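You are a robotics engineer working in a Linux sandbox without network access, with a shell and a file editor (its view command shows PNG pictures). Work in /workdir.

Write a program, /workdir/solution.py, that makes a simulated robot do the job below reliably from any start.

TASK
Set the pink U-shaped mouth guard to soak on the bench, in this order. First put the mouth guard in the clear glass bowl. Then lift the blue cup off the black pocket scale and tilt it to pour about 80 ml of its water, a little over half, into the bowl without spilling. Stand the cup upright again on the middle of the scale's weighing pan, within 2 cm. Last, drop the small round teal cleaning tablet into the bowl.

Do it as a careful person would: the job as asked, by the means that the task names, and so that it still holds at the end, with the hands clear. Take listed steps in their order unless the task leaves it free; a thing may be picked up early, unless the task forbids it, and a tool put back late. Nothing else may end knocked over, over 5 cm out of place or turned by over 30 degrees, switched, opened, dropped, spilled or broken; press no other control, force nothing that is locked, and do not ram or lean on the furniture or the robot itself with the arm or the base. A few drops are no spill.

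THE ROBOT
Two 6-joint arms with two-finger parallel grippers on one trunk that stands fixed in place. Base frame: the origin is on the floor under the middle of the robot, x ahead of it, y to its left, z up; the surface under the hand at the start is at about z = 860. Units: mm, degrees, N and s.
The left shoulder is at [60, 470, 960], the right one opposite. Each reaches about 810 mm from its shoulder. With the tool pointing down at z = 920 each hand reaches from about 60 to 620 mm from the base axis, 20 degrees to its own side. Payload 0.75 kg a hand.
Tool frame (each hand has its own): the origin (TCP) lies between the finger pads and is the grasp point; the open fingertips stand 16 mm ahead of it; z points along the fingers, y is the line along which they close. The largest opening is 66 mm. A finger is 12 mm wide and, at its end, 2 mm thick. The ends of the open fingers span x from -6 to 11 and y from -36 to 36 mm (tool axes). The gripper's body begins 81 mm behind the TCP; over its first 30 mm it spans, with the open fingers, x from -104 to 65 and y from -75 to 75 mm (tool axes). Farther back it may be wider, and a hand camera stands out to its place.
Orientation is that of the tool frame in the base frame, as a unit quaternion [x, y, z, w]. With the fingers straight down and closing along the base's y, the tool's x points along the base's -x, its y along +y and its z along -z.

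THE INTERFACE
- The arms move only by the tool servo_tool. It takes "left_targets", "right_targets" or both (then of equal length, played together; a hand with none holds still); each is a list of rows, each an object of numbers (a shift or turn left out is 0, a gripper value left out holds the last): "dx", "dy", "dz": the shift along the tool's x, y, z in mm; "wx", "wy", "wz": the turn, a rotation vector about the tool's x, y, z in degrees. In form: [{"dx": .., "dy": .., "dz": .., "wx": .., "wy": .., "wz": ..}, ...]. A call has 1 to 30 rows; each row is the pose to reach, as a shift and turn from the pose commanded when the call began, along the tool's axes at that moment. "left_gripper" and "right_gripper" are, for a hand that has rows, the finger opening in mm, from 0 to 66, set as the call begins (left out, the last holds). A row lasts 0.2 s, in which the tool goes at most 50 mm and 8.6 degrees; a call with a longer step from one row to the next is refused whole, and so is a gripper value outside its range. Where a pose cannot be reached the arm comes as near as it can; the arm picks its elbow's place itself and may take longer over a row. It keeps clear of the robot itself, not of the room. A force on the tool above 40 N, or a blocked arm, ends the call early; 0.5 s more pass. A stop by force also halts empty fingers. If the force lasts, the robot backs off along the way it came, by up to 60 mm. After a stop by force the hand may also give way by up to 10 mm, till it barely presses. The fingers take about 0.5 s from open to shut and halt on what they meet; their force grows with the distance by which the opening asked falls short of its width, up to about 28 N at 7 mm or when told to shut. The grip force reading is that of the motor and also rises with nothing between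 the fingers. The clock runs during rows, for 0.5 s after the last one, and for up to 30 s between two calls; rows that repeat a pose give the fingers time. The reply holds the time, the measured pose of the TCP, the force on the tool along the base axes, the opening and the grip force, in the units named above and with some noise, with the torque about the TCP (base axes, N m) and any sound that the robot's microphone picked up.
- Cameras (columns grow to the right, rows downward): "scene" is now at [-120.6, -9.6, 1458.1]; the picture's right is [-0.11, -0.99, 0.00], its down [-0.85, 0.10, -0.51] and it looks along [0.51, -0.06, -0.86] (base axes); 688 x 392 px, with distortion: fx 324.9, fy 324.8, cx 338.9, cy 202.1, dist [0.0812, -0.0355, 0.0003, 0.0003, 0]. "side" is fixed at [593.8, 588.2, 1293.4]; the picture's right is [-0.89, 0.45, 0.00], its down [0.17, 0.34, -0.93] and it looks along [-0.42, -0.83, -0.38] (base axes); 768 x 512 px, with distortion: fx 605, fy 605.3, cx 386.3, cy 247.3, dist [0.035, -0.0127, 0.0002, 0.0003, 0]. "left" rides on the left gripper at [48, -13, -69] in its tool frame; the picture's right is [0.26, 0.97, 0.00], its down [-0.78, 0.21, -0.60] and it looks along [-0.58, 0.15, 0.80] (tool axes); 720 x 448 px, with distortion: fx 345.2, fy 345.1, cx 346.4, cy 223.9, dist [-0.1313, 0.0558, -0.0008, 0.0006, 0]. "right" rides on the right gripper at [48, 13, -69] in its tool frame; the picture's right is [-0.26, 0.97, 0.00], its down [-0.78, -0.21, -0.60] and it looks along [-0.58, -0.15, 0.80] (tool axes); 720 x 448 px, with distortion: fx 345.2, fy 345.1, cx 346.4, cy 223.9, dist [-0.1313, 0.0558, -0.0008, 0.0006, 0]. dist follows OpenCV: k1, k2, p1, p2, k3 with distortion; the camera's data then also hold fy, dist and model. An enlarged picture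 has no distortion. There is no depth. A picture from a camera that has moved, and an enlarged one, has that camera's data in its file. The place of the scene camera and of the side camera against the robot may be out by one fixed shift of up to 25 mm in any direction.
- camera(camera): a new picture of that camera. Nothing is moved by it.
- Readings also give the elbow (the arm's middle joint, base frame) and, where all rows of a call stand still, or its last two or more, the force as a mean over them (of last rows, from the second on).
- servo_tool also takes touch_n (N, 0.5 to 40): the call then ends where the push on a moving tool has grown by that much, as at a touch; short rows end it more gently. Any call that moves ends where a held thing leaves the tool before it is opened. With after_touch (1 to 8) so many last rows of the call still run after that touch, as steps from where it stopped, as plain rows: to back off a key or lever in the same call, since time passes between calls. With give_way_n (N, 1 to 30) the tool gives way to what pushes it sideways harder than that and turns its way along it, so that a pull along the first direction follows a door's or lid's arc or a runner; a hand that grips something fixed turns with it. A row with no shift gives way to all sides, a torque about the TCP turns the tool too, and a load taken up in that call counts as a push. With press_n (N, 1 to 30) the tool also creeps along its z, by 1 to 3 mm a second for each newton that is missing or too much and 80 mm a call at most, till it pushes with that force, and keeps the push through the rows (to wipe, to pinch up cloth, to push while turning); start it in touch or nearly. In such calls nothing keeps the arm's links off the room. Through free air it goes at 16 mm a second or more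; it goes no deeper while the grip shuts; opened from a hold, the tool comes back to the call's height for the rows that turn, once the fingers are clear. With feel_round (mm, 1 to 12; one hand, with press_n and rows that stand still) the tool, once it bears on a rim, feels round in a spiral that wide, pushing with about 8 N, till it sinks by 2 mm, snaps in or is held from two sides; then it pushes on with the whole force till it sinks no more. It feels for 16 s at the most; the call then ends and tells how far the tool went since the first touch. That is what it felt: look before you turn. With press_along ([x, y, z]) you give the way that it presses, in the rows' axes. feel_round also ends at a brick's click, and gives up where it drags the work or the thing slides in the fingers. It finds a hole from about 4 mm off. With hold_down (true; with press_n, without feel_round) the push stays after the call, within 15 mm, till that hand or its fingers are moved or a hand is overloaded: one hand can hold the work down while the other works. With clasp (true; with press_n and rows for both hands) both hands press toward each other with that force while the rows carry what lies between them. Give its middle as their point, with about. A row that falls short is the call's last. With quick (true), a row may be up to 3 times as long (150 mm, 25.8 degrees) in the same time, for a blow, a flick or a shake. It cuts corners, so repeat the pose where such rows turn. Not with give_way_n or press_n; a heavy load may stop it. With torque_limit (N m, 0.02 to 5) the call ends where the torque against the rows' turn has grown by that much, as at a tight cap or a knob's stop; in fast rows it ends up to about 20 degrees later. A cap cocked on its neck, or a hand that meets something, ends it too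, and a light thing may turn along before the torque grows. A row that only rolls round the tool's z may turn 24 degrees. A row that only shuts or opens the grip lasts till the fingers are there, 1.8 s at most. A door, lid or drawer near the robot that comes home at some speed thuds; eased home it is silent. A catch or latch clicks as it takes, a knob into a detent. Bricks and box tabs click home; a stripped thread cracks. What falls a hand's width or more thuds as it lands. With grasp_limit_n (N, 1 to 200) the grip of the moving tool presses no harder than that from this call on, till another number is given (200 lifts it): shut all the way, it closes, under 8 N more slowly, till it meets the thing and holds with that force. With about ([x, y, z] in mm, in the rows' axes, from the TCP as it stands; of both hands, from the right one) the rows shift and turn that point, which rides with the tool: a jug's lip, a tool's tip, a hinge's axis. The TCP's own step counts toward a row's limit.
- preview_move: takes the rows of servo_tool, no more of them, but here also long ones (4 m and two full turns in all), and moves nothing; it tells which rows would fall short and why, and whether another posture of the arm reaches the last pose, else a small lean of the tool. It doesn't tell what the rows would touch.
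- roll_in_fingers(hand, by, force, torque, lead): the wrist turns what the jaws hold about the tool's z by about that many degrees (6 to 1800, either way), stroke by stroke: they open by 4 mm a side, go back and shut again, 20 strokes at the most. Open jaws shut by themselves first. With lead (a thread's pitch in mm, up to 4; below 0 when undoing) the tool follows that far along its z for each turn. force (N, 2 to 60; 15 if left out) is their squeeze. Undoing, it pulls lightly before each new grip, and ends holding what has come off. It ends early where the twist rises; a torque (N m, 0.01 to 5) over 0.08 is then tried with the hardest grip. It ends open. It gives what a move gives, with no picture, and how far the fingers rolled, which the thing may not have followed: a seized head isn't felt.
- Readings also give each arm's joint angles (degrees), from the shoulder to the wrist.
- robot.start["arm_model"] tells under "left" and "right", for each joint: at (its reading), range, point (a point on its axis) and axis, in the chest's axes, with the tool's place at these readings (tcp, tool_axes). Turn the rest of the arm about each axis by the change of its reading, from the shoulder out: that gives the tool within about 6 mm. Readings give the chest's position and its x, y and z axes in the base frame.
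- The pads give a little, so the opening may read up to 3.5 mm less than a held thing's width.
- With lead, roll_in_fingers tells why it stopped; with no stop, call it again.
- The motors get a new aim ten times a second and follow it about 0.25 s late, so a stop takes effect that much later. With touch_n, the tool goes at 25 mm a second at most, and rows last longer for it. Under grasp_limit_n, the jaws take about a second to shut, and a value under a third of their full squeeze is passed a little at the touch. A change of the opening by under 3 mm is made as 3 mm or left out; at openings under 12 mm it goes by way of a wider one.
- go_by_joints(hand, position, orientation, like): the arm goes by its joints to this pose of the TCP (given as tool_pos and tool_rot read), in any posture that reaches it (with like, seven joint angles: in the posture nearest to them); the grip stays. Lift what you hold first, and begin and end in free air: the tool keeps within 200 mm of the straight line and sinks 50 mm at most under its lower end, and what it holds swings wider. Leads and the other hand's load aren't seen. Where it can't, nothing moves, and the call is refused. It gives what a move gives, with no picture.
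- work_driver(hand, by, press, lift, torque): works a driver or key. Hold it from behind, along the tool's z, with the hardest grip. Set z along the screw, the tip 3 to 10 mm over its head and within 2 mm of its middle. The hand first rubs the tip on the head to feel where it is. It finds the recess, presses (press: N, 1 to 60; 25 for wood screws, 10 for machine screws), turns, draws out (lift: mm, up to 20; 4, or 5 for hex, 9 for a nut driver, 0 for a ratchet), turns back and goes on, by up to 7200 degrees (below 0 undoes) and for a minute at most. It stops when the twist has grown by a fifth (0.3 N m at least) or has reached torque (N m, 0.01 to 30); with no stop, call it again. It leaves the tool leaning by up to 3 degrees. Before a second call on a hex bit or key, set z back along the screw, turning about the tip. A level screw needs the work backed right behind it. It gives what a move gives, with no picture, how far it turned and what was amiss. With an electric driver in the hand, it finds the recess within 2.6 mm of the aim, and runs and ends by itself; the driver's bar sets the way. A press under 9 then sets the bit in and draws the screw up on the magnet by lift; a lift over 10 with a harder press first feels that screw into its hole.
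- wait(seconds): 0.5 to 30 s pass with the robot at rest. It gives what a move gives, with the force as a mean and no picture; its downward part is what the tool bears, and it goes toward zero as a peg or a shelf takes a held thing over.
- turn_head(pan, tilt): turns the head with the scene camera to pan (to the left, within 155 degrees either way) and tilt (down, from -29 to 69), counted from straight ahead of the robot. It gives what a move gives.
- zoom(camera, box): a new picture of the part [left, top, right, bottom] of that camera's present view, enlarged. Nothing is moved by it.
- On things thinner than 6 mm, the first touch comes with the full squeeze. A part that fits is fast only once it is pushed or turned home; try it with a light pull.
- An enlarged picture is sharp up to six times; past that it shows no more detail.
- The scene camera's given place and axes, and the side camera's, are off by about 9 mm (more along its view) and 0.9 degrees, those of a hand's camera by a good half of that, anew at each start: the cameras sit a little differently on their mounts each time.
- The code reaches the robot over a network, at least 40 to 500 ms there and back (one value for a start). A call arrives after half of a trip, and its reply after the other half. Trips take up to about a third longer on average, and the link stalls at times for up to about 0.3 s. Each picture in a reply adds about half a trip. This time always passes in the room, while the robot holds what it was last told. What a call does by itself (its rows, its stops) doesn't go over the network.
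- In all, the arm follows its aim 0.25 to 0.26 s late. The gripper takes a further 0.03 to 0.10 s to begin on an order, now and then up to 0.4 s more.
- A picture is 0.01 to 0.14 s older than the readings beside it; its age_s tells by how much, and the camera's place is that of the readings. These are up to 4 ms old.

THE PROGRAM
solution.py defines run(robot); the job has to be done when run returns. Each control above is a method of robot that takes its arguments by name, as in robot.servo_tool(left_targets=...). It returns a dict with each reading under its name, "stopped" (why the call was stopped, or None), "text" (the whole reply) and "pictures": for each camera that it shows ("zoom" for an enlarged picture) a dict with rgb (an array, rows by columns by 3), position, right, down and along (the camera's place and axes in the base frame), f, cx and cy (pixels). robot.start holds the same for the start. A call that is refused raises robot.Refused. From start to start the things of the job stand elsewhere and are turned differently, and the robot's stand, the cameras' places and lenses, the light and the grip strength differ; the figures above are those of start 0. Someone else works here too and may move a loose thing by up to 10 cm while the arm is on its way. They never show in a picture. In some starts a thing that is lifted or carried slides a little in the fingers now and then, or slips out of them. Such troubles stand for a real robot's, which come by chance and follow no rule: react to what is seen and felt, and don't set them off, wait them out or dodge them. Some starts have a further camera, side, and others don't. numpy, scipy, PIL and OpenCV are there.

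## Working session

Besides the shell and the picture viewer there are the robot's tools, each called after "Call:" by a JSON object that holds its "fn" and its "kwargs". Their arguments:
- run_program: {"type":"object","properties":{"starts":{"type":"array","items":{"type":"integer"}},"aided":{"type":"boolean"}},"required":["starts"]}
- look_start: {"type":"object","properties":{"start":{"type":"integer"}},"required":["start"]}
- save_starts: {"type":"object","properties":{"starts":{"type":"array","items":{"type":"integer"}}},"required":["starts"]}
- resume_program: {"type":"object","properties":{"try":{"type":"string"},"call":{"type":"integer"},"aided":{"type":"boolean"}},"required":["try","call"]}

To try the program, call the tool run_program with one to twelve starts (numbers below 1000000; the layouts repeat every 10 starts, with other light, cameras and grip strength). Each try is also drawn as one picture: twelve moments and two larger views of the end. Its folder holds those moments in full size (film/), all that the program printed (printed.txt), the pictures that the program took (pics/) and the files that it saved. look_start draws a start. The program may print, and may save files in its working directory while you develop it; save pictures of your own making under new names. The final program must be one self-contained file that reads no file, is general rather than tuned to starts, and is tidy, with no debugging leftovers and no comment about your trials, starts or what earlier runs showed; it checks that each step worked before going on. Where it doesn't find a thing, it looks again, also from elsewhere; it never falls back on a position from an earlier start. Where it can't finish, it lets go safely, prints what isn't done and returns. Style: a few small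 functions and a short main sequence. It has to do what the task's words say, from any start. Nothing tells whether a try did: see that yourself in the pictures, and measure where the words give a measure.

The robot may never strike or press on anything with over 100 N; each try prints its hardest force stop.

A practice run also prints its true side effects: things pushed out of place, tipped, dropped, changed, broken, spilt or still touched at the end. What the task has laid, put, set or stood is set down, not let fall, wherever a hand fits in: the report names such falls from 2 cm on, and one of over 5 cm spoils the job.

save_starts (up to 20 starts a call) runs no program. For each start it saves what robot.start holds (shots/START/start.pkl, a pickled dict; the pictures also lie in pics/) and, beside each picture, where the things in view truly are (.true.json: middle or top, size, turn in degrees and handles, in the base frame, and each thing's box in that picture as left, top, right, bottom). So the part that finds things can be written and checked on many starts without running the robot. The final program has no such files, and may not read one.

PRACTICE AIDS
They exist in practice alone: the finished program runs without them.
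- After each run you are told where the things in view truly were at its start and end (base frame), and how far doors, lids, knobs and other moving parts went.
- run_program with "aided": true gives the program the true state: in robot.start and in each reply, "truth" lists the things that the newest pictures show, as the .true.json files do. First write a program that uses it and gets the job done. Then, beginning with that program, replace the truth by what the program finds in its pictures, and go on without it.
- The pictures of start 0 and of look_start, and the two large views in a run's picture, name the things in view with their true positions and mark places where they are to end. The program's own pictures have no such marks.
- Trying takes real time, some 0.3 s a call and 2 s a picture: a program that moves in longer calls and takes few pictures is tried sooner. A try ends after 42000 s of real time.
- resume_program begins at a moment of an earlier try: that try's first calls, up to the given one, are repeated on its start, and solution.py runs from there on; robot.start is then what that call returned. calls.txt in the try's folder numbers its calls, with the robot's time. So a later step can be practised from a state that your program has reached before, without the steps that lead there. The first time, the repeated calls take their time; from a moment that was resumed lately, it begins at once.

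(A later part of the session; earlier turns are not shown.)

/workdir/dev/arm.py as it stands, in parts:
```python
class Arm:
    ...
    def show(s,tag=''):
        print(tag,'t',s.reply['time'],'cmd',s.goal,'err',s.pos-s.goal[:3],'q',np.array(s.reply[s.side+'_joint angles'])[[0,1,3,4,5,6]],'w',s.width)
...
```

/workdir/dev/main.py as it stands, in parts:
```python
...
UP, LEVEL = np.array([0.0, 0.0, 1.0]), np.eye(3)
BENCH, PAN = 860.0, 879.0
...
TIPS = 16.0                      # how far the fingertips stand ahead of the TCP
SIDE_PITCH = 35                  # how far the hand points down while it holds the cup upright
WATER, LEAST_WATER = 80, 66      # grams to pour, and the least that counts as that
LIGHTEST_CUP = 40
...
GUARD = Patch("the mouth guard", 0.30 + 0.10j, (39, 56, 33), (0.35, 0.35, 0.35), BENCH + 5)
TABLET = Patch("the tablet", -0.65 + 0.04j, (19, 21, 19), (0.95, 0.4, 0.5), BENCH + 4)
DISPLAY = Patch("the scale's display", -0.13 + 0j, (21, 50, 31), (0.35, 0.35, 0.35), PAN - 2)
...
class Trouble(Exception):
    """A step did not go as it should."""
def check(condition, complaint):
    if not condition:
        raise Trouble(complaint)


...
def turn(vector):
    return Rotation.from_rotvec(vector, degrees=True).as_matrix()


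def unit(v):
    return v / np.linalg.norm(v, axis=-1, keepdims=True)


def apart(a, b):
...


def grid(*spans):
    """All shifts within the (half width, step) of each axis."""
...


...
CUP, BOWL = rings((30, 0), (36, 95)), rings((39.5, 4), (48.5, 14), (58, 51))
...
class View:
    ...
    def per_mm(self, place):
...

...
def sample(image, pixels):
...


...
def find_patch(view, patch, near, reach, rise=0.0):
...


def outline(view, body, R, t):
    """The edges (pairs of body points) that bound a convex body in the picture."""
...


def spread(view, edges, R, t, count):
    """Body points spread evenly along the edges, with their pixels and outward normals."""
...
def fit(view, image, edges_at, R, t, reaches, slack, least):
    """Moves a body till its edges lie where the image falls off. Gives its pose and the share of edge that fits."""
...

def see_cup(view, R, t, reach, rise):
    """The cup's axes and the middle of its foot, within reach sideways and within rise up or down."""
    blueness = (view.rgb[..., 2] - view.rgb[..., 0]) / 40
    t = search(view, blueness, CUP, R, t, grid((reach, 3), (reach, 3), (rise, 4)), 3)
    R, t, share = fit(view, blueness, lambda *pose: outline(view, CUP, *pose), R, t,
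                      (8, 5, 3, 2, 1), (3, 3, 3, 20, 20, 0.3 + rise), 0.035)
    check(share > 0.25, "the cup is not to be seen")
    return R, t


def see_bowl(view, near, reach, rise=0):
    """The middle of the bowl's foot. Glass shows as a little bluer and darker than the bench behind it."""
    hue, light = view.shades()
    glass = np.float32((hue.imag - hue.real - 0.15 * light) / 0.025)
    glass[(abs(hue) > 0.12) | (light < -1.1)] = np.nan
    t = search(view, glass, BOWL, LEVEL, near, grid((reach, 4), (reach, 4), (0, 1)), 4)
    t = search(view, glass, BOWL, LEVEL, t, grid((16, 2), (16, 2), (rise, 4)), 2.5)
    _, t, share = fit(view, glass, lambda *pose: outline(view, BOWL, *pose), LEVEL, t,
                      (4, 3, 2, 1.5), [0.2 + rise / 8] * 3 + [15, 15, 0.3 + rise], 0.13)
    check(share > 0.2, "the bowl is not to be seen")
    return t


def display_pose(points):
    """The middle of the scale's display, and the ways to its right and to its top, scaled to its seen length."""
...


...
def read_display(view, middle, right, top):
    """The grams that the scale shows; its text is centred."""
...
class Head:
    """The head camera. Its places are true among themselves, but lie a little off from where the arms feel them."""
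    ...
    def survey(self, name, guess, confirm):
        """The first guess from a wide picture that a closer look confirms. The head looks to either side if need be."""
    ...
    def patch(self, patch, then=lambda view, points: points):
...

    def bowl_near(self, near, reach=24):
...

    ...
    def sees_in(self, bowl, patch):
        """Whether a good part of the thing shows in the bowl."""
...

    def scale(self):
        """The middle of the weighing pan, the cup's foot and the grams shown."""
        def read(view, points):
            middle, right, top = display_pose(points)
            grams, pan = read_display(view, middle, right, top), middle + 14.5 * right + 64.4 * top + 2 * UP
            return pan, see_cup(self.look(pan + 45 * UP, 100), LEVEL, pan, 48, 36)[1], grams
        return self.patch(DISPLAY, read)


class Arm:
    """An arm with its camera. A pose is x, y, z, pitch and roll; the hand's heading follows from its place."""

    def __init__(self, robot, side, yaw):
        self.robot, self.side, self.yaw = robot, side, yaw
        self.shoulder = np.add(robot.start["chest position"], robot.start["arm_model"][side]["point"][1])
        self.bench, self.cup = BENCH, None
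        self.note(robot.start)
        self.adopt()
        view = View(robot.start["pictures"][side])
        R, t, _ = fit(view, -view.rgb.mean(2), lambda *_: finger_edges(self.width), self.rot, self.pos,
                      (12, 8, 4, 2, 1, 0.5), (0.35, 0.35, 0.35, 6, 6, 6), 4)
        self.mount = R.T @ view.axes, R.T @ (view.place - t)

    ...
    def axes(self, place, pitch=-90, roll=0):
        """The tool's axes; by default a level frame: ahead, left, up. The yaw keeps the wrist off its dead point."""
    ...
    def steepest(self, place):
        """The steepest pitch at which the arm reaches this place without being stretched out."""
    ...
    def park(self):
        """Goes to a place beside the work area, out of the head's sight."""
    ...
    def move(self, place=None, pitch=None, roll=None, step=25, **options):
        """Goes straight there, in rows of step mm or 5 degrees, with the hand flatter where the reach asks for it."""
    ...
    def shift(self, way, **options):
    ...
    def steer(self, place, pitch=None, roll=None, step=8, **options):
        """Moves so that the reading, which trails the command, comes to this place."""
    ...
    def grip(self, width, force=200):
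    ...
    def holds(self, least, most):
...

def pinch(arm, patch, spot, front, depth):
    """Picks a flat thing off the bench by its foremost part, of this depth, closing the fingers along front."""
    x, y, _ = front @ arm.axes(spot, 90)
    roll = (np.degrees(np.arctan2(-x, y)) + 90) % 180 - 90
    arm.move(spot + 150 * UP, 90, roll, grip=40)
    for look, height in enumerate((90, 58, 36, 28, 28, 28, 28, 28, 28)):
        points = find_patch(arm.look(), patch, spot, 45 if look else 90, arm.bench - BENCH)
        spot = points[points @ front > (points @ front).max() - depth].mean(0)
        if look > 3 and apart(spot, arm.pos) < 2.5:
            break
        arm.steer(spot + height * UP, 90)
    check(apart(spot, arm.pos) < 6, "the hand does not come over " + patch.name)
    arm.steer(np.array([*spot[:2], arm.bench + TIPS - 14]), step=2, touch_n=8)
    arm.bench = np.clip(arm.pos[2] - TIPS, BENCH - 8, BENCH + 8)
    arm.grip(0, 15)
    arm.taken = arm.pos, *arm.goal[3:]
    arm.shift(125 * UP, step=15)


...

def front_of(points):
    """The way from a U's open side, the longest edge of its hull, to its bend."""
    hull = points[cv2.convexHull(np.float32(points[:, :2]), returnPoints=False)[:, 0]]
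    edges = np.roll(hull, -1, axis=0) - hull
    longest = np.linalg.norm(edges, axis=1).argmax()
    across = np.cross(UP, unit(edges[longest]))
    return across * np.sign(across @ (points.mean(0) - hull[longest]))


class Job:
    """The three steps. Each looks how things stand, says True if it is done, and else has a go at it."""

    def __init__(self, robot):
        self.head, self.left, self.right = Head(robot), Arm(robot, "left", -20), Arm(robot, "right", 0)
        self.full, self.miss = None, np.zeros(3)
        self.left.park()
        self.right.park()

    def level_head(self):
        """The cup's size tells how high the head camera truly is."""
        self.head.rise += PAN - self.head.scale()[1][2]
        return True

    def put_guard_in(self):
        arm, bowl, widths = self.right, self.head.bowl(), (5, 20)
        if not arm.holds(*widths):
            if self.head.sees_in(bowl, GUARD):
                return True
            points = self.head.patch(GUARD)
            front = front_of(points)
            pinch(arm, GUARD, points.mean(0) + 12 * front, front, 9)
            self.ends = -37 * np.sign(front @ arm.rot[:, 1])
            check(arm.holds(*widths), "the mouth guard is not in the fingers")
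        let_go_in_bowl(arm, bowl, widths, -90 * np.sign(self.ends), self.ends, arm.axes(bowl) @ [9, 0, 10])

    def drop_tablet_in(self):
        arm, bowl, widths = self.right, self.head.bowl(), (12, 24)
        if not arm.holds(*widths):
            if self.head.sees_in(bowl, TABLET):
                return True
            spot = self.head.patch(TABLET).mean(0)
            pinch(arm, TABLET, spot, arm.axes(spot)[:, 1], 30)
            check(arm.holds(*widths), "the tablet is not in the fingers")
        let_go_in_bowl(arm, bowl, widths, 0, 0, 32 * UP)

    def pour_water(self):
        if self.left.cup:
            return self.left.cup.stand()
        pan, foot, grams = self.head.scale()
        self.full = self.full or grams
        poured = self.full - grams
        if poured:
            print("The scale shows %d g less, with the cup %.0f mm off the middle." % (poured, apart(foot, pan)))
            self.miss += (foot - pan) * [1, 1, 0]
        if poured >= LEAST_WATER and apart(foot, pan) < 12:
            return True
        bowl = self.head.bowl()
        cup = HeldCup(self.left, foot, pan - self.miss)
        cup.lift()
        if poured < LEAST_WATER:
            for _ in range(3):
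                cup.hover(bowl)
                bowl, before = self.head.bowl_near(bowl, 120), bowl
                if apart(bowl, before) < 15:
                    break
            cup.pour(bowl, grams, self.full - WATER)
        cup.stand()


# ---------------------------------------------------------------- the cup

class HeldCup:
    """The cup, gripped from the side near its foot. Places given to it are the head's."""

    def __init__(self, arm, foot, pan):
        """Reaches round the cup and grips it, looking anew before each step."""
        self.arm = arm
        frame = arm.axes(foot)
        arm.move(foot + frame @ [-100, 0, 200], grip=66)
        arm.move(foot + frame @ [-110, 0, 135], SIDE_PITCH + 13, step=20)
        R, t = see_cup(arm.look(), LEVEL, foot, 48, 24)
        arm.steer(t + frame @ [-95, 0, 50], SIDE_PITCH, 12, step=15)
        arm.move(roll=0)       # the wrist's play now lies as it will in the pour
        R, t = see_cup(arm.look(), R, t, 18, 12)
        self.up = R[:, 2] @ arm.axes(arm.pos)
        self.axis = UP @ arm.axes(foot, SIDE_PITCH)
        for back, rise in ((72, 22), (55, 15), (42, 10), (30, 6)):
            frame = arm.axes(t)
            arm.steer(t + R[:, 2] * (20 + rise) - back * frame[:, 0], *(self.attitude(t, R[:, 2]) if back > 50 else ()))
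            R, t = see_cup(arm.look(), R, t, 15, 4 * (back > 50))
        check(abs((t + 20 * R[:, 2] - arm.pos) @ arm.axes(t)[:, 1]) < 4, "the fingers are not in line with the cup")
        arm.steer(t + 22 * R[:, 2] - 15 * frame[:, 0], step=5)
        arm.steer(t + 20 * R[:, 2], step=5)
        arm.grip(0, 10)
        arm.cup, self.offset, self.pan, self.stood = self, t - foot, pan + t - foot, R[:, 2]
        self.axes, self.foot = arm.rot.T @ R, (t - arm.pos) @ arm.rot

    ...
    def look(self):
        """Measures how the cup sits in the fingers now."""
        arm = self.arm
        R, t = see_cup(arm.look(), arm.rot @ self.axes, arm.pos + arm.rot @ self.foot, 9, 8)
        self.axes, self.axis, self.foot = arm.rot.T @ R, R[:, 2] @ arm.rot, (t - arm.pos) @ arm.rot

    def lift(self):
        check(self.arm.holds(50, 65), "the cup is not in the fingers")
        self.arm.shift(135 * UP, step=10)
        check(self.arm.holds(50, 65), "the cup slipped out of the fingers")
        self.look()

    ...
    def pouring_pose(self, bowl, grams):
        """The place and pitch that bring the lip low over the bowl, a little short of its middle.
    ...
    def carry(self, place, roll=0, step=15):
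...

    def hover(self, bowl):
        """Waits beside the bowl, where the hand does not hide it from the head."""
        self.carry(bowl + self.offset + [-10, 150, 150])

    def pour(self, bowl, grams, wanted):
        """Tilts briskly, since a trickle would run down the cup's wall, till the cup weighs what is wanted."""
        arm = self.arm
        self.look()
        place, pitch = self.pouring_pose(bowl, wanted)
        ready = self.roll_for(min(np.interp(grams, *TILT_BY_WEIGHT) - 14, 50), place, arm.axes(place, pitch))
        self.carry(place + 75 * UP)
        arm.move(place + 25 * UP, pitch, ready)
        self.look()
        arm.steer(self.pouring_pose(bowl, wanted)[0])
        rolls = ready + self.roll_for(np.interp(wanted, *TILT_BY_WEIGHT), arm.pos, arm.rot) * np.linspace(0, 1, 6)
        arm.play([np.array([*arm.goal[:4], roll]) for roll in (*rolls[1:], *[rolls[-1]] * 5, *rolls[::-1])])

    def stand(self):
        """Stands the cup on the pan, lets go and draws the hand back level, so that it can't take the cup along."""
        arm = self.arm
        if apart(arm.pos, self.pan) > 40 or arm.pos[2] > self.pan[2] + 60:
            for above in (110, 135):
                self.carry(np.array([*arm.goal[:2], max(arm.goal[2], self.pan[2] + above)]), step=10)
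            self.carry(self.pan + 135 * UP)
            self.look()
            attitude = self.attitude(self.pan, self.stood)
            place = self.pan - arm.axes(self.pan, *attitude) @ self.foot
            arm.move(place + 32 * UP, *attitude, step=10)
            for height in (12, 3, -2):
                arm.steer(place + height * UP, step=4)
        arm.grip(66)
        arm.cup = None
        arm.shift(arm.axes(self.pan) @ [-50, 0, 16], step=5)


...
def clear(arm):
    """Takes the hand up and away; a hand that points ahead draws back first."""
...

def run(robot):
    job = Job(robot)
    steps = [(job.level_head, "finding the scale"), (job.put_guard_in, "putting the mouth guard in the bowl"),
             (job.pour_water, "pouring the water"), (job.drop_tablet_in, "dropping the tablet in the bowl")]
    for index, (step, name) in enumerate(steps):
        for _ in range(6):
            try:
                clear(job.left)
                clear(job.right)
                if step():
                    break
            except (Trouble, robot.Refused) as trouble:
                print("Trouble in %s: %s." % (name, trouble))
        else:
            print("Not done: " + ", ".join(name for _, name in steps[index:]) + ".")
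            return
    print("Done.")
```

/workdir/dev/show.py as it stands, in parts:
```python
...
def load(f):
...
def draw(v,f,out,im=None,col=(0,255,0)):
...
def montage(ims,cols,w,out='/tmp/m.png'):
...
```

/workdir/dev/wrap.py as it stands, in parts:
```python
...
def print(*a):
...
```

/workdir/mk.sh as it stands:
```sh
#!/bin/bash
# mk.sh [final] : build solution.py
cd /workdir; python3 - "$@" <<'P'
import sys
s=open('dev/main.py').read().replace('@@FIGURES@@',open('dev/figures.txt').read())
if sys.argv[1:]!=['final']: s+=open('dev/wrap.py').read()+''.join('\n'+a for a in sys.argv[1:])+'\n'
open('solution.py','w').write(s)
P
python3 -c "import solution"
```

```bash
cd /workdir; cat > /tmp/t4.py <<'P'
import sys; sys.path.insert(0,'/workdir/dev')
from show import *
import time
def score(view,image,body,R,t,shifts,gap):
    points, _, normals = spread(view, outline(view, body, R, t), R, t, 60)
    across = normals * gap * view.per_mm(t)
    pixels = view.pixels(points @ R.T + t + shifts[:, None])
    fall = sample(image, pixels - across) - sample(image, pixels + across)
    s=np.nansum(np.clip(fall, -1, 1), axis=1); return s.max(), t+shifts[s.argmax()]
ims=[]
for f in sys.argv[1:]:
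    v,(R,t,_,_),o=load('/workdir/runs/'+f)
    bl=(v.rgb[...,2]-v.rgb[...,0])/40; blur=cv2.GaussianBlur(bl,(5,5),0)
    # tool y from the camera: right=[.26,.97,0], down=[-.78,.21,-.6], along=[-.58,.15,.8]
    y=unit(v.axes@[.97,.21,.15]); pad=t+20*R[:,2]; a=unit(np.cross(y,R[:,2]))
    best=[]
    for phi in range(-40,41,5):
        Rp=turn(y*phi)@R; G=grid((24,2),(2,2),(28,2))-[0,0,18]; sh=G@np.array([np.cross(y,Rp[:,2]),y,Rp[:,2]])
        # outline depends on the shift: loop coarse
        b=max([(*score(v,blur,CUP,Rp,pad-20*Rp[:,2]+c@np.array([np.cross(y,Rp[:,2]),y,Rp[:,2]]),grid((4,2),(2,2),(4,2))@np.array([np.cross(y,Rp[:,2]),y,Rp[:,2]]),2),phi) for c in grid((20,10),(0,1),(25,10))-[0,0,20]],key=lambda x:x[0])
        best.append(b)
    print([(b[2],round(b[0])) for b in best])
    sc,tt,phi=max(best,key=lambda x:x[0]); Rp=turn(y*phi)@R
    R2,t2,q=fit(v,bl,lambda *p: outline(v,CUP,*p),Rp,tt,(8,5,3,2,1),(5,5,5,20,20,8),0.035)
    print(f,phi,'middle',t2+47.5*R2[:,2],'axis',R2[:,2]*57.3,'q %.2f'%q)
    ims.append(draw(v,'see_cup',(R2,t2)))
montage(ims,4,380)
P
python3 /tmp/t4.py 014_start1/v073_see_cup.pkl 014_start1/v077_see_cup.pkl 019_start1/v076_see_cup.pkl 019_start1/v082_see_cup.pkl
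```

```text
[(-40, 9), (-35, 10), (-30, 12), (-25, 14), (-20, 17), (-15, 19), (-10, 17), (-5, 16), (0, 16), (5, 14), (10, 13), (15, 12), (20, 11), (25, 11), (30, 11), (35, 12), (40, 12)]
014_start1/v073_see_cup.pkl -15 middle [ 472.4  230.1 1022.3] axis [-5.4 11.9 55.8] q 0.33
[(-40, 10), (-35, 11), (-30, 13), (-25, 14), (-20, 18), (-15, 19), (-10, 18), (-5, 17), (0, 16), (5, 15), (10, 14), (15, 13), (20, 13), (25, 12), (30, 12), (35, 13), (40, 15)]
014_start1/v077_see_cup.pkl -15 middle [ 467.1  228.1 1013.6] axis [-6.6 11.3 55.8] q 0.34
[(-40, 16), (-35, 16), (-30, 15), (-25, 16), (-20, 17), (-15, 21), (-10, 24), (-5, 25), (0, 27), (5, 27), (10, 23), (15, 23), (20, 25), (25, 24), (30, 23), (35, 23), (40, 23)]
019_start1/v076_see_cup.pkl 0 middle [ 484.8  216.  1043. ] axis [ 1.1  1.6 57.3] q 0.38
[(-40, 14), (-35, 15), (-30, 17), (-25, 18), (-20, 19), (-15, 21), (-10, 22), (-5, 28), (0, 30), (5, 30), (10, 29), (15, 29), (20, 34), (25, 33), (30, 30), (35, 28), (40, 26)]
019_start1/v082_see_cup.pkl 20 middle [441.6  -3.  985.6] axis [35.6 13.  43. ] q 0.33
```

```bash
cd /workdir; cat > /tmp/t5.py <<'P'
import sys; sys.path.insert(0,'/workdir/dev')
import show
from show import *
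import glob
f0=show.fit; Q=[]
def fit(*a):
    o=f0(*a); Q.append(o[2]); return o
show.fit=fit
for d in sys.argv[1:]:
    print(d,end=': ')
    for f in sorted(glob.glob('/workdir/runs/%s/v*see_bowl.pkl'%d)):
        v,a,o=load(f)
        try: t=see_bowl(v,*a)
        except Trouble: t=np.zeros(3)
        print('%s%s (%.0f %.0f %.0f) %.2f'%(f.split('/')[-1][1:4],'H' if v.size[0]!=720 else 'h',*t,Q[-1]),end=' | ')
    print()
P
python3 /tmp/t5.py 014_start2 018_start0 019_start1 019_start3
```

```text
014_start2: 008H (402 -155 860) 0.93 | 009H (401 -155 860) 0.90 | 028h (405 -139 856) 0.51 | 030h (402 -137 856) 0.40 | 032h (400 -136 857) 0.45 | 043H (401 -155 860) 0.95 | 044H (401 -155 860) 0.91 | 051H (402 -154 860) 0.93 | 052H (401 -155 860) 0.92 | 075H (401 -155 860) 0.70 | 098H (402 -156 860) 0.87 | 099H (401 -155 860) 0.84 | 102h (407 -139 856) 0.81 | 104h (403 -137 856) 0.58 | 106h (401 -136 857) 0.50 | 117H (402 -155 860) 0.89 | 118H (401 -155 860) 0.84 | 137h (405 -138 856) 0.65 | 139h (403 -137 856) 0.52 | 141h (401 -136 856) 0.52 | 152H (402 -155 860) 0.86 | 153H (401 -155 860) 0.85 | 
018_start0: 008H (308 -84 860) 0.97 | 009H (308 -84 860) 0.94 | 028h (309 -86 858) 0.40 | 030h (308 -85 859) 0.34 | 032h (308 -85 860) 0.38 | 043H (308 -84 860) 0.97 | 044H (308 -84 860) 0.95 | 051H (308 -84 860) 0.97 | 052H (308 -84 860) 0.96 | 075H (308 -84 860) 0.53 | 098H (309 -84 860) 0.85 | 099H (308 -84 860) 0.85 | 102h (309 -84 858) 0.57 | 104h (308 -84 859) 0.47 | 106h (308 -84 859) 0.42 | 117H (309 -84 860) 0.85 | 118H (308 -84 860) 0.83 | 137h (308 -84 858) 0.42 | 139h (308 -83 859) 0.34 | 141h (308 -84 859) 0.41 | 152H (309 -84 860) 0.84 | 153H (308 -84 860) 0.83 | 164H (308 -84 860) 0.84 | 165H (308 -84 860) 0.85 | 176H (309 -84 860) 0.85 | 177H (308 -84 860) 0.87 |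 188H (309 -84 860) 0.86 | 189H (308 -84 860) 0.85 | 
019_start1: 008H (510 83 860) 0.84 | 009H (509 83 860) 0.80 | 030h (492 63 846) 0.47 | 032h (493 63 847) 0.42 | 034h (494 66 848) 0.32 | 046H (510 83 860) 0.85 | 047H (509 83 860) 0.80 | 053H (510 83 860) 0.86 | 054H (509 83 860) 0.80 | 078H (509 83 860) 0.83 | 102H (510 83 860) 0.78 | 103H (509 83 860) 0.77 | 124h (491 67 846) 0.30 | 126h (497 68 846) 0.34 | 128h (0 0 0) 0.14 | 131H (510 83 860) 0.76 | 132H (509 83 860) 0.76 | 135h (498 70 842) 0.31 | 137h (501 70 844) 0.32 | 139h (0 0 0) 0.11 | 144H (510 83 860) 0.75 | 145H (509 83 860) 0.78 | 157H (510 83 860) 0.73 | 158H (509 83 860) 0.79 | 170H (510 83 860) 0.75 | 171H (509 83 860) 0.78 | 
019_start3: 008H (370 -57 860) 0.95 | 009H (370 -58 860) 0.90 | 030h (368 -76 854) 0.50 | 032h (364 -73 854) 0.53 | 034h (364 -72 854) 0.57 | 046H (367 -61 860) 0.97 | 047H (367 -61 860) 0.91 | 053H (367 -61 860) 0.95 | 054H (367 -61 860) 0.90 | 078H (367 -61 860) 0.94 | 102H (367 -60 860) 0.85 | 103H (367 -61 860) 0.85 | 124h (366 -80 855) 0.60 | 126h (363 -77 854) 0.53 | 128h (362 -75 854) 0.57 | 140H (368 -60 860) 0.84 | 141H (367 -61 860) 0.83 | 
```

```bash
cd /workdir; python3 - <<'P'
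s=open('dev/main.py').read()
def rep(a,b,n=1):
    global s
    assert s.count(a)==n,(a,s.count(a)); s=s.replace(a,b)
def between(a,b,new):
    global s
    i=s.index(a); j=s.index(b,i) if b else len(s); s=s[:i]+new+s[j:]
rep("def see_bowl(view, near, reach, rise=0):","def see_bowl(view, near, reach, rise=0, least=0.4):")
rep('check(share > 0.2, "the bowl','check(share > least, "the bowl')
between("    def scale(self):","class Arm:",'''    def scale(self):
        """The middle of the weighing pan and the grams shown."""
        def read(view, points):
            middle, right, top = display_pose(points)
            return middle + 12.7 * right + 65.7 * top + 2 * UP, read_display(view, middle, right, top)
        return self.patch(DISPLAY, read)

    def cup(self, pan):
        """The middle of the cup's foot, on the pan or off it."""
        def guess(view):
            yield pan
            yield see_cup(view, LEVEL, pan, 210, 0)[1]
        return self.survey("the cup", guess, lambda near: see_cup(self.look(near + 45 * UP, 100), LEVEL, near, 48, 36, 0.6)[1])


''')
rep("def see_cup(view, R, t, reach, rise):","def see_cup(view, R, t, reach, rise, least=0.25):")
rep('check(share > 0.25, "the cup','check(share > least, "the cup')
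rep("self.bench, self.cup = BENCH, None","self.bench, self.cup, self.taken = BENCH, None, None")
between("def pinch(arm","def front_of(points)",'''def pinch(arm, patch, points, front_of, depth):
    """Picks a flat thing off the bench by its foremost part, of this depth. Gives the way to its front."""
    for look, height in enumerate((150, 90, 58, 36, 28, 28, 28, 28, 28, 28)):
        if look:
            points = find_patch(arm.look(), patch, points.mean(0), 50 if look == 1 else 22, arm.bench - BENCH)
        if look < 2:
            front = front_of(points)
            x, y, _ = front @ arm.axes(points.mean(0), 90, arm.goal[4])
            roll = arm.goal[4] + (np.degrees(np.arctan2(-x, y)) + 90) % 180 - 90
        spot = points[points @ front > (points @ front).max() - depth].mean(0)
        spot[:2] -= 11 * arm.rot[:2, 2]       # a slanting hand's pads lie ahead of the TCP
        if look > 4 and apart(spot, arm.pos) < 2.5:
            break
        (arm.steer if look else arm.move)(spot + height * UP, 90, roll, grip=40)
    check(apart(spot, arm.pos) < 6, "the hand does not come over " + patch.name)
    hang = 20 * abs(arm.rot[2, 1]) - TIPS * arm.rot[2, 2]
    arm.steer(np.array([*spot[:2], arm.bench + hang - 14]), step=2, touch_n=8)
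    arm.bench = np.clip(arm.pos[2] - hang, BENCH - 8, BENCH + 8)
    arm.grip(0, 15)
    arm.taken = arm.pos, *arm.goal[3:]
    arm.shift(125 * UP, step=15)
    check(arm.holds(*THIN), patch.name + " is not in the fingers")
    return front


def let_go_in_bowl(arm, bowl, roll, reach, aim):
    """Carries what the hand holds into the bowl and opens there.

    It reaches so far from the fingertips along the tool's y; aim is the TCP's way from the bowl's middle
    and the height of its lowest part."""
    for look, back in enumerate((90, 55, 20, 0)):
        pitch = arm.steepest(bowl + arm.axes(bowl) @ [20, 0, 55])
        axes = arm.axes(bowl, pitch, roll)
        hang = -min((axes @ [0, y, TIPS])[2] for y in (0, reach))
        (arm.steer if look else arm.move)(bowl + (66 + hang) * UP - back * axes[:, 2], pitch, roll, 20)
        if back:
            bowl = see_bowl(arm.look(), bowl, 16 if look else 48, 12, 0.2)
    check(arm.holds(*THIN), "it slipped out of the fingers")
    leeway = arm.axes(bowl) @ [min(90 - pitch, 36) / 3, 0, max(58 - pitch, 0)]     # for the lower finger, at the rim
    for height in (35, 12, 0):
        arm.steer(bowl + aim + leeway + (hang + height) * UP, pitch, step=6)
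    arm.grip(arm.width + 8)
    arm.shift(60 * UP, step=8)
    arm.shift(25 * UP - 60 * axes[:, 2])


''')
rep("SIDE_PITCH = 35 ","THIN, THICK = (5, 24), (50, 65)  # openings that hold the mouth guard or the tablet, and the cup\nSIDE_PITCH = 35 ")
between("class Job:","# ---------------------------------------------------------------- the cup",'''class Job:
    """The steps. Each looks how things stand, says True if it is done, and else has a go at it."""

    def __init__(self, robot):
        self.head, self.left, self.right = Head(robot), Arm(robot, "left", -20), Arm(robot, "right", 0)
        self.full = self.ends = None
        self.left.park()
        self.right.park()

    def level_head(self):
        """The cup's size tells how high the head camera truly is."""
        self.head.rise += PAN - self.head.cup(self.head.scale()[0])[2]
        return True

    def put_guard_in(self):
        arm, bowl = self.right, self.head.bowl()
        if not arm.holds(*THIN):
            if self.head.sees_in(bowl, GUARD):
                return True
            front = pinch(arm, GUARD, self.head.patch(GUARD), front_of, 9)
            self.ends = -37 * np.sign(front @ arm.rot[:, 1])
        let_go_in_bowl(arm, bowl, -90 * np.sign(self.ends), self.ends, arm.axes(bowl) @ [9, 0, 10])

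    def drop_tablet_in(self):
        arm, bowl = self.right, self.head.bowl()
        if not arm.holds(*THIN):
            if self.head.sees_in(bowl, TABLET):
                return True
            pinch(arm, TABLET, self.head.patch(TABLET), lambda points: arm.axes(points.mean(0))[:, 1], 30)
        let_go_in_bowl(arm, bowl, 90, 0, 36 * UP)

    def pour_water(self):
        if self.left.cup:
            return self.left.cup.stand()
        pan, grams = self.head.scale()
        foot, to_pour = self.head.cup(pan), False
        if grams > LIGHTEST_CUP and apart(foot, pan) < 30:
            self.full = self.full or grams
            to_pour = self.full - grams < LEAST_WATER
            if not to_pour and apart(foot, pan) < 15:
                print("Poured %d g; the cup stands %.0f mm off the middle." % (self.full - grams, apart(foot, pan)))
                return True
        bowl = self.head.bowl()
        cup = HeldCup(self.left, self.head, foot, pan)
        cup.lift()
        if to_pour:
            cup.pour(cup.follow(bowl), grams, self.full - WATER)
        cup.stand()


''')
rep("def __init__(self, arm, foot, pan):","def __init__(self, arm, head, foot, pan):")
rep("        self.arm = arm\n        frame","        self.arm, self.head = arm, head\n        frame")
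rep("R, t = see_cup(arm.look(), arm.rot @ self.axes, arm.pos + arm.rot @ self.foot, 9, 8)","R, t = see_cup(arm.look(), arm.rot @ self.axes, arm.pos + arm.rot @ self.foot, 12, 12)")
rep("holds(50, 65)","holds(*THICK)",2)
between("    def hover(self, bowl):","    def pour(self",'''    def follow(self, bowl):
        """Waits beside the bowl, where the hand does not hide it from the head. Gives its place now."""
        for _ in range(3):
            self.carry(bowl + self.offset + [-10, 150, 150])
            bowl, before = self.head.bowl_near(bowl, 120), bowl
            if apart(bowl, before) < 15:
                return bowl
        raise Trouble("the bowl does not stay in its place")

    def check_bowl(self, bowl):
        """The hand may hide the bowl now, but the head must not see it elsewhere."""
        seen = bowl
        with suppress(Trouble):
            seen = self.head.bowl_near(bowl, 120)
        check(apart(seen, bowl) < 12, "the bowl was moved")

''')
rep('''        self.carry(place + 75 * UP)
        arm.move(place + 25 * UP, pitch, ready)
        self.look()
        arm.steer(self.pouring_pose(bowl, wanted)[0])
''','''        self.carry(place + 75 * UP)
        self.check_bowl(bowl)
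        arm.move(place + 25 * UP, pitch, ready)
        self.look()
        arm.steer(self.pouring_pose(bowl, wanted)[0])
        self.check_bowl(bowl)
''')
rep('''            self.carry(self.pan + 135 * UP)
            self.look()
''','''            self.carry(self.pan + 135 * UP)
            with suppress(Trouble):
                self.pan = self.head.scale()[0] + self.offset
            with suppress(Trouble):
                self.look()
''')
between("def run(robot):",None,'''def let_go(arm):
    """Puts what the hand still holds back where it was, and clears the hand."""
    if arm.cup:
        arm.cup.stand()
    elif arm.taken and arm.holds(*THIN):
        place, pitch, roll = arm.taken
        arm.move(place + 125 * UP, pitch, roll)
        arm.steer(place + 30 * UP)
        arm.steer(place + 4 * UP, step=4)
        arm.grip(40)
    clear(arm)


def run(robot):
    job = Job(robot)
    steps = [(job.level_head, "finding the scale"), (job.put_guard_in, "putting the mouth guard in the bowl"),
             (job.pour_water, "pouring the water"), (job.drop_tablet_in, "dropping the tablet in the bowl")]
    for index, (step, name) in enumerate(steps):
        for _ in range(7):
            try:
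                clear(job.left)
                clear(job.right)
                if step():
                    break
            except (Trouble, robot.Refused) as trouble:
                print("Trouble in %s: %s." % (name, trouble))
        else:
            for arm in (job.left, job.right):
                with suppress(Trouble, robot.Refused):
                    let_go(arm)
            print("Not done: " + ", ".join(name for _, name in steps[index:]) + ".")
            return
    print("Done.")
''')
open('dev/main.py','w').write(s)
P
./mk.sh; grep -n "def steer" -A3 dev/main.py
```

```text
404:    def steer(self, place, pitch=None, roll=None, step=8, **options):
405-        """Moves so that the reading, which trails the command, comes to this place."""
406-        self.move(self.goal[:3] + place - self.pos, pitch, roll, step, **options)
407-
```

```bash
cd /workdir; python3 - <<'P'
s=open('dev/main.py').read()
def rep(a,b,n=1):
    global s
    assert s.count(a)==n,(a,s.count(a)); s=s.replace(a,b)
rep("        self.head.rise += PAN - self.head.cup(self.head.scale()[0])[2]\n","        pan, grams = self.head.scale()\n        self.head.rise += (PAN if grams > LIGHTEST_CUP else BENCH) - self.head.cup(pan)[2]\n")
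rep("self.full = self.ends = None","self.full, self.aim, self.ends = None, WATER, None")
rep("            cup.pour(cup.follow(bowl), grams, self.full - WATER)\n","            cup.pour(cup.follow(bowl), grams, self.full - self.aim)\n            self.aim += 6       # if that was too little, the same tilt again would add nothing\n")
open('dev/main.py','w').write(s)
P
./mk.sh
```

```text
(no output)
```

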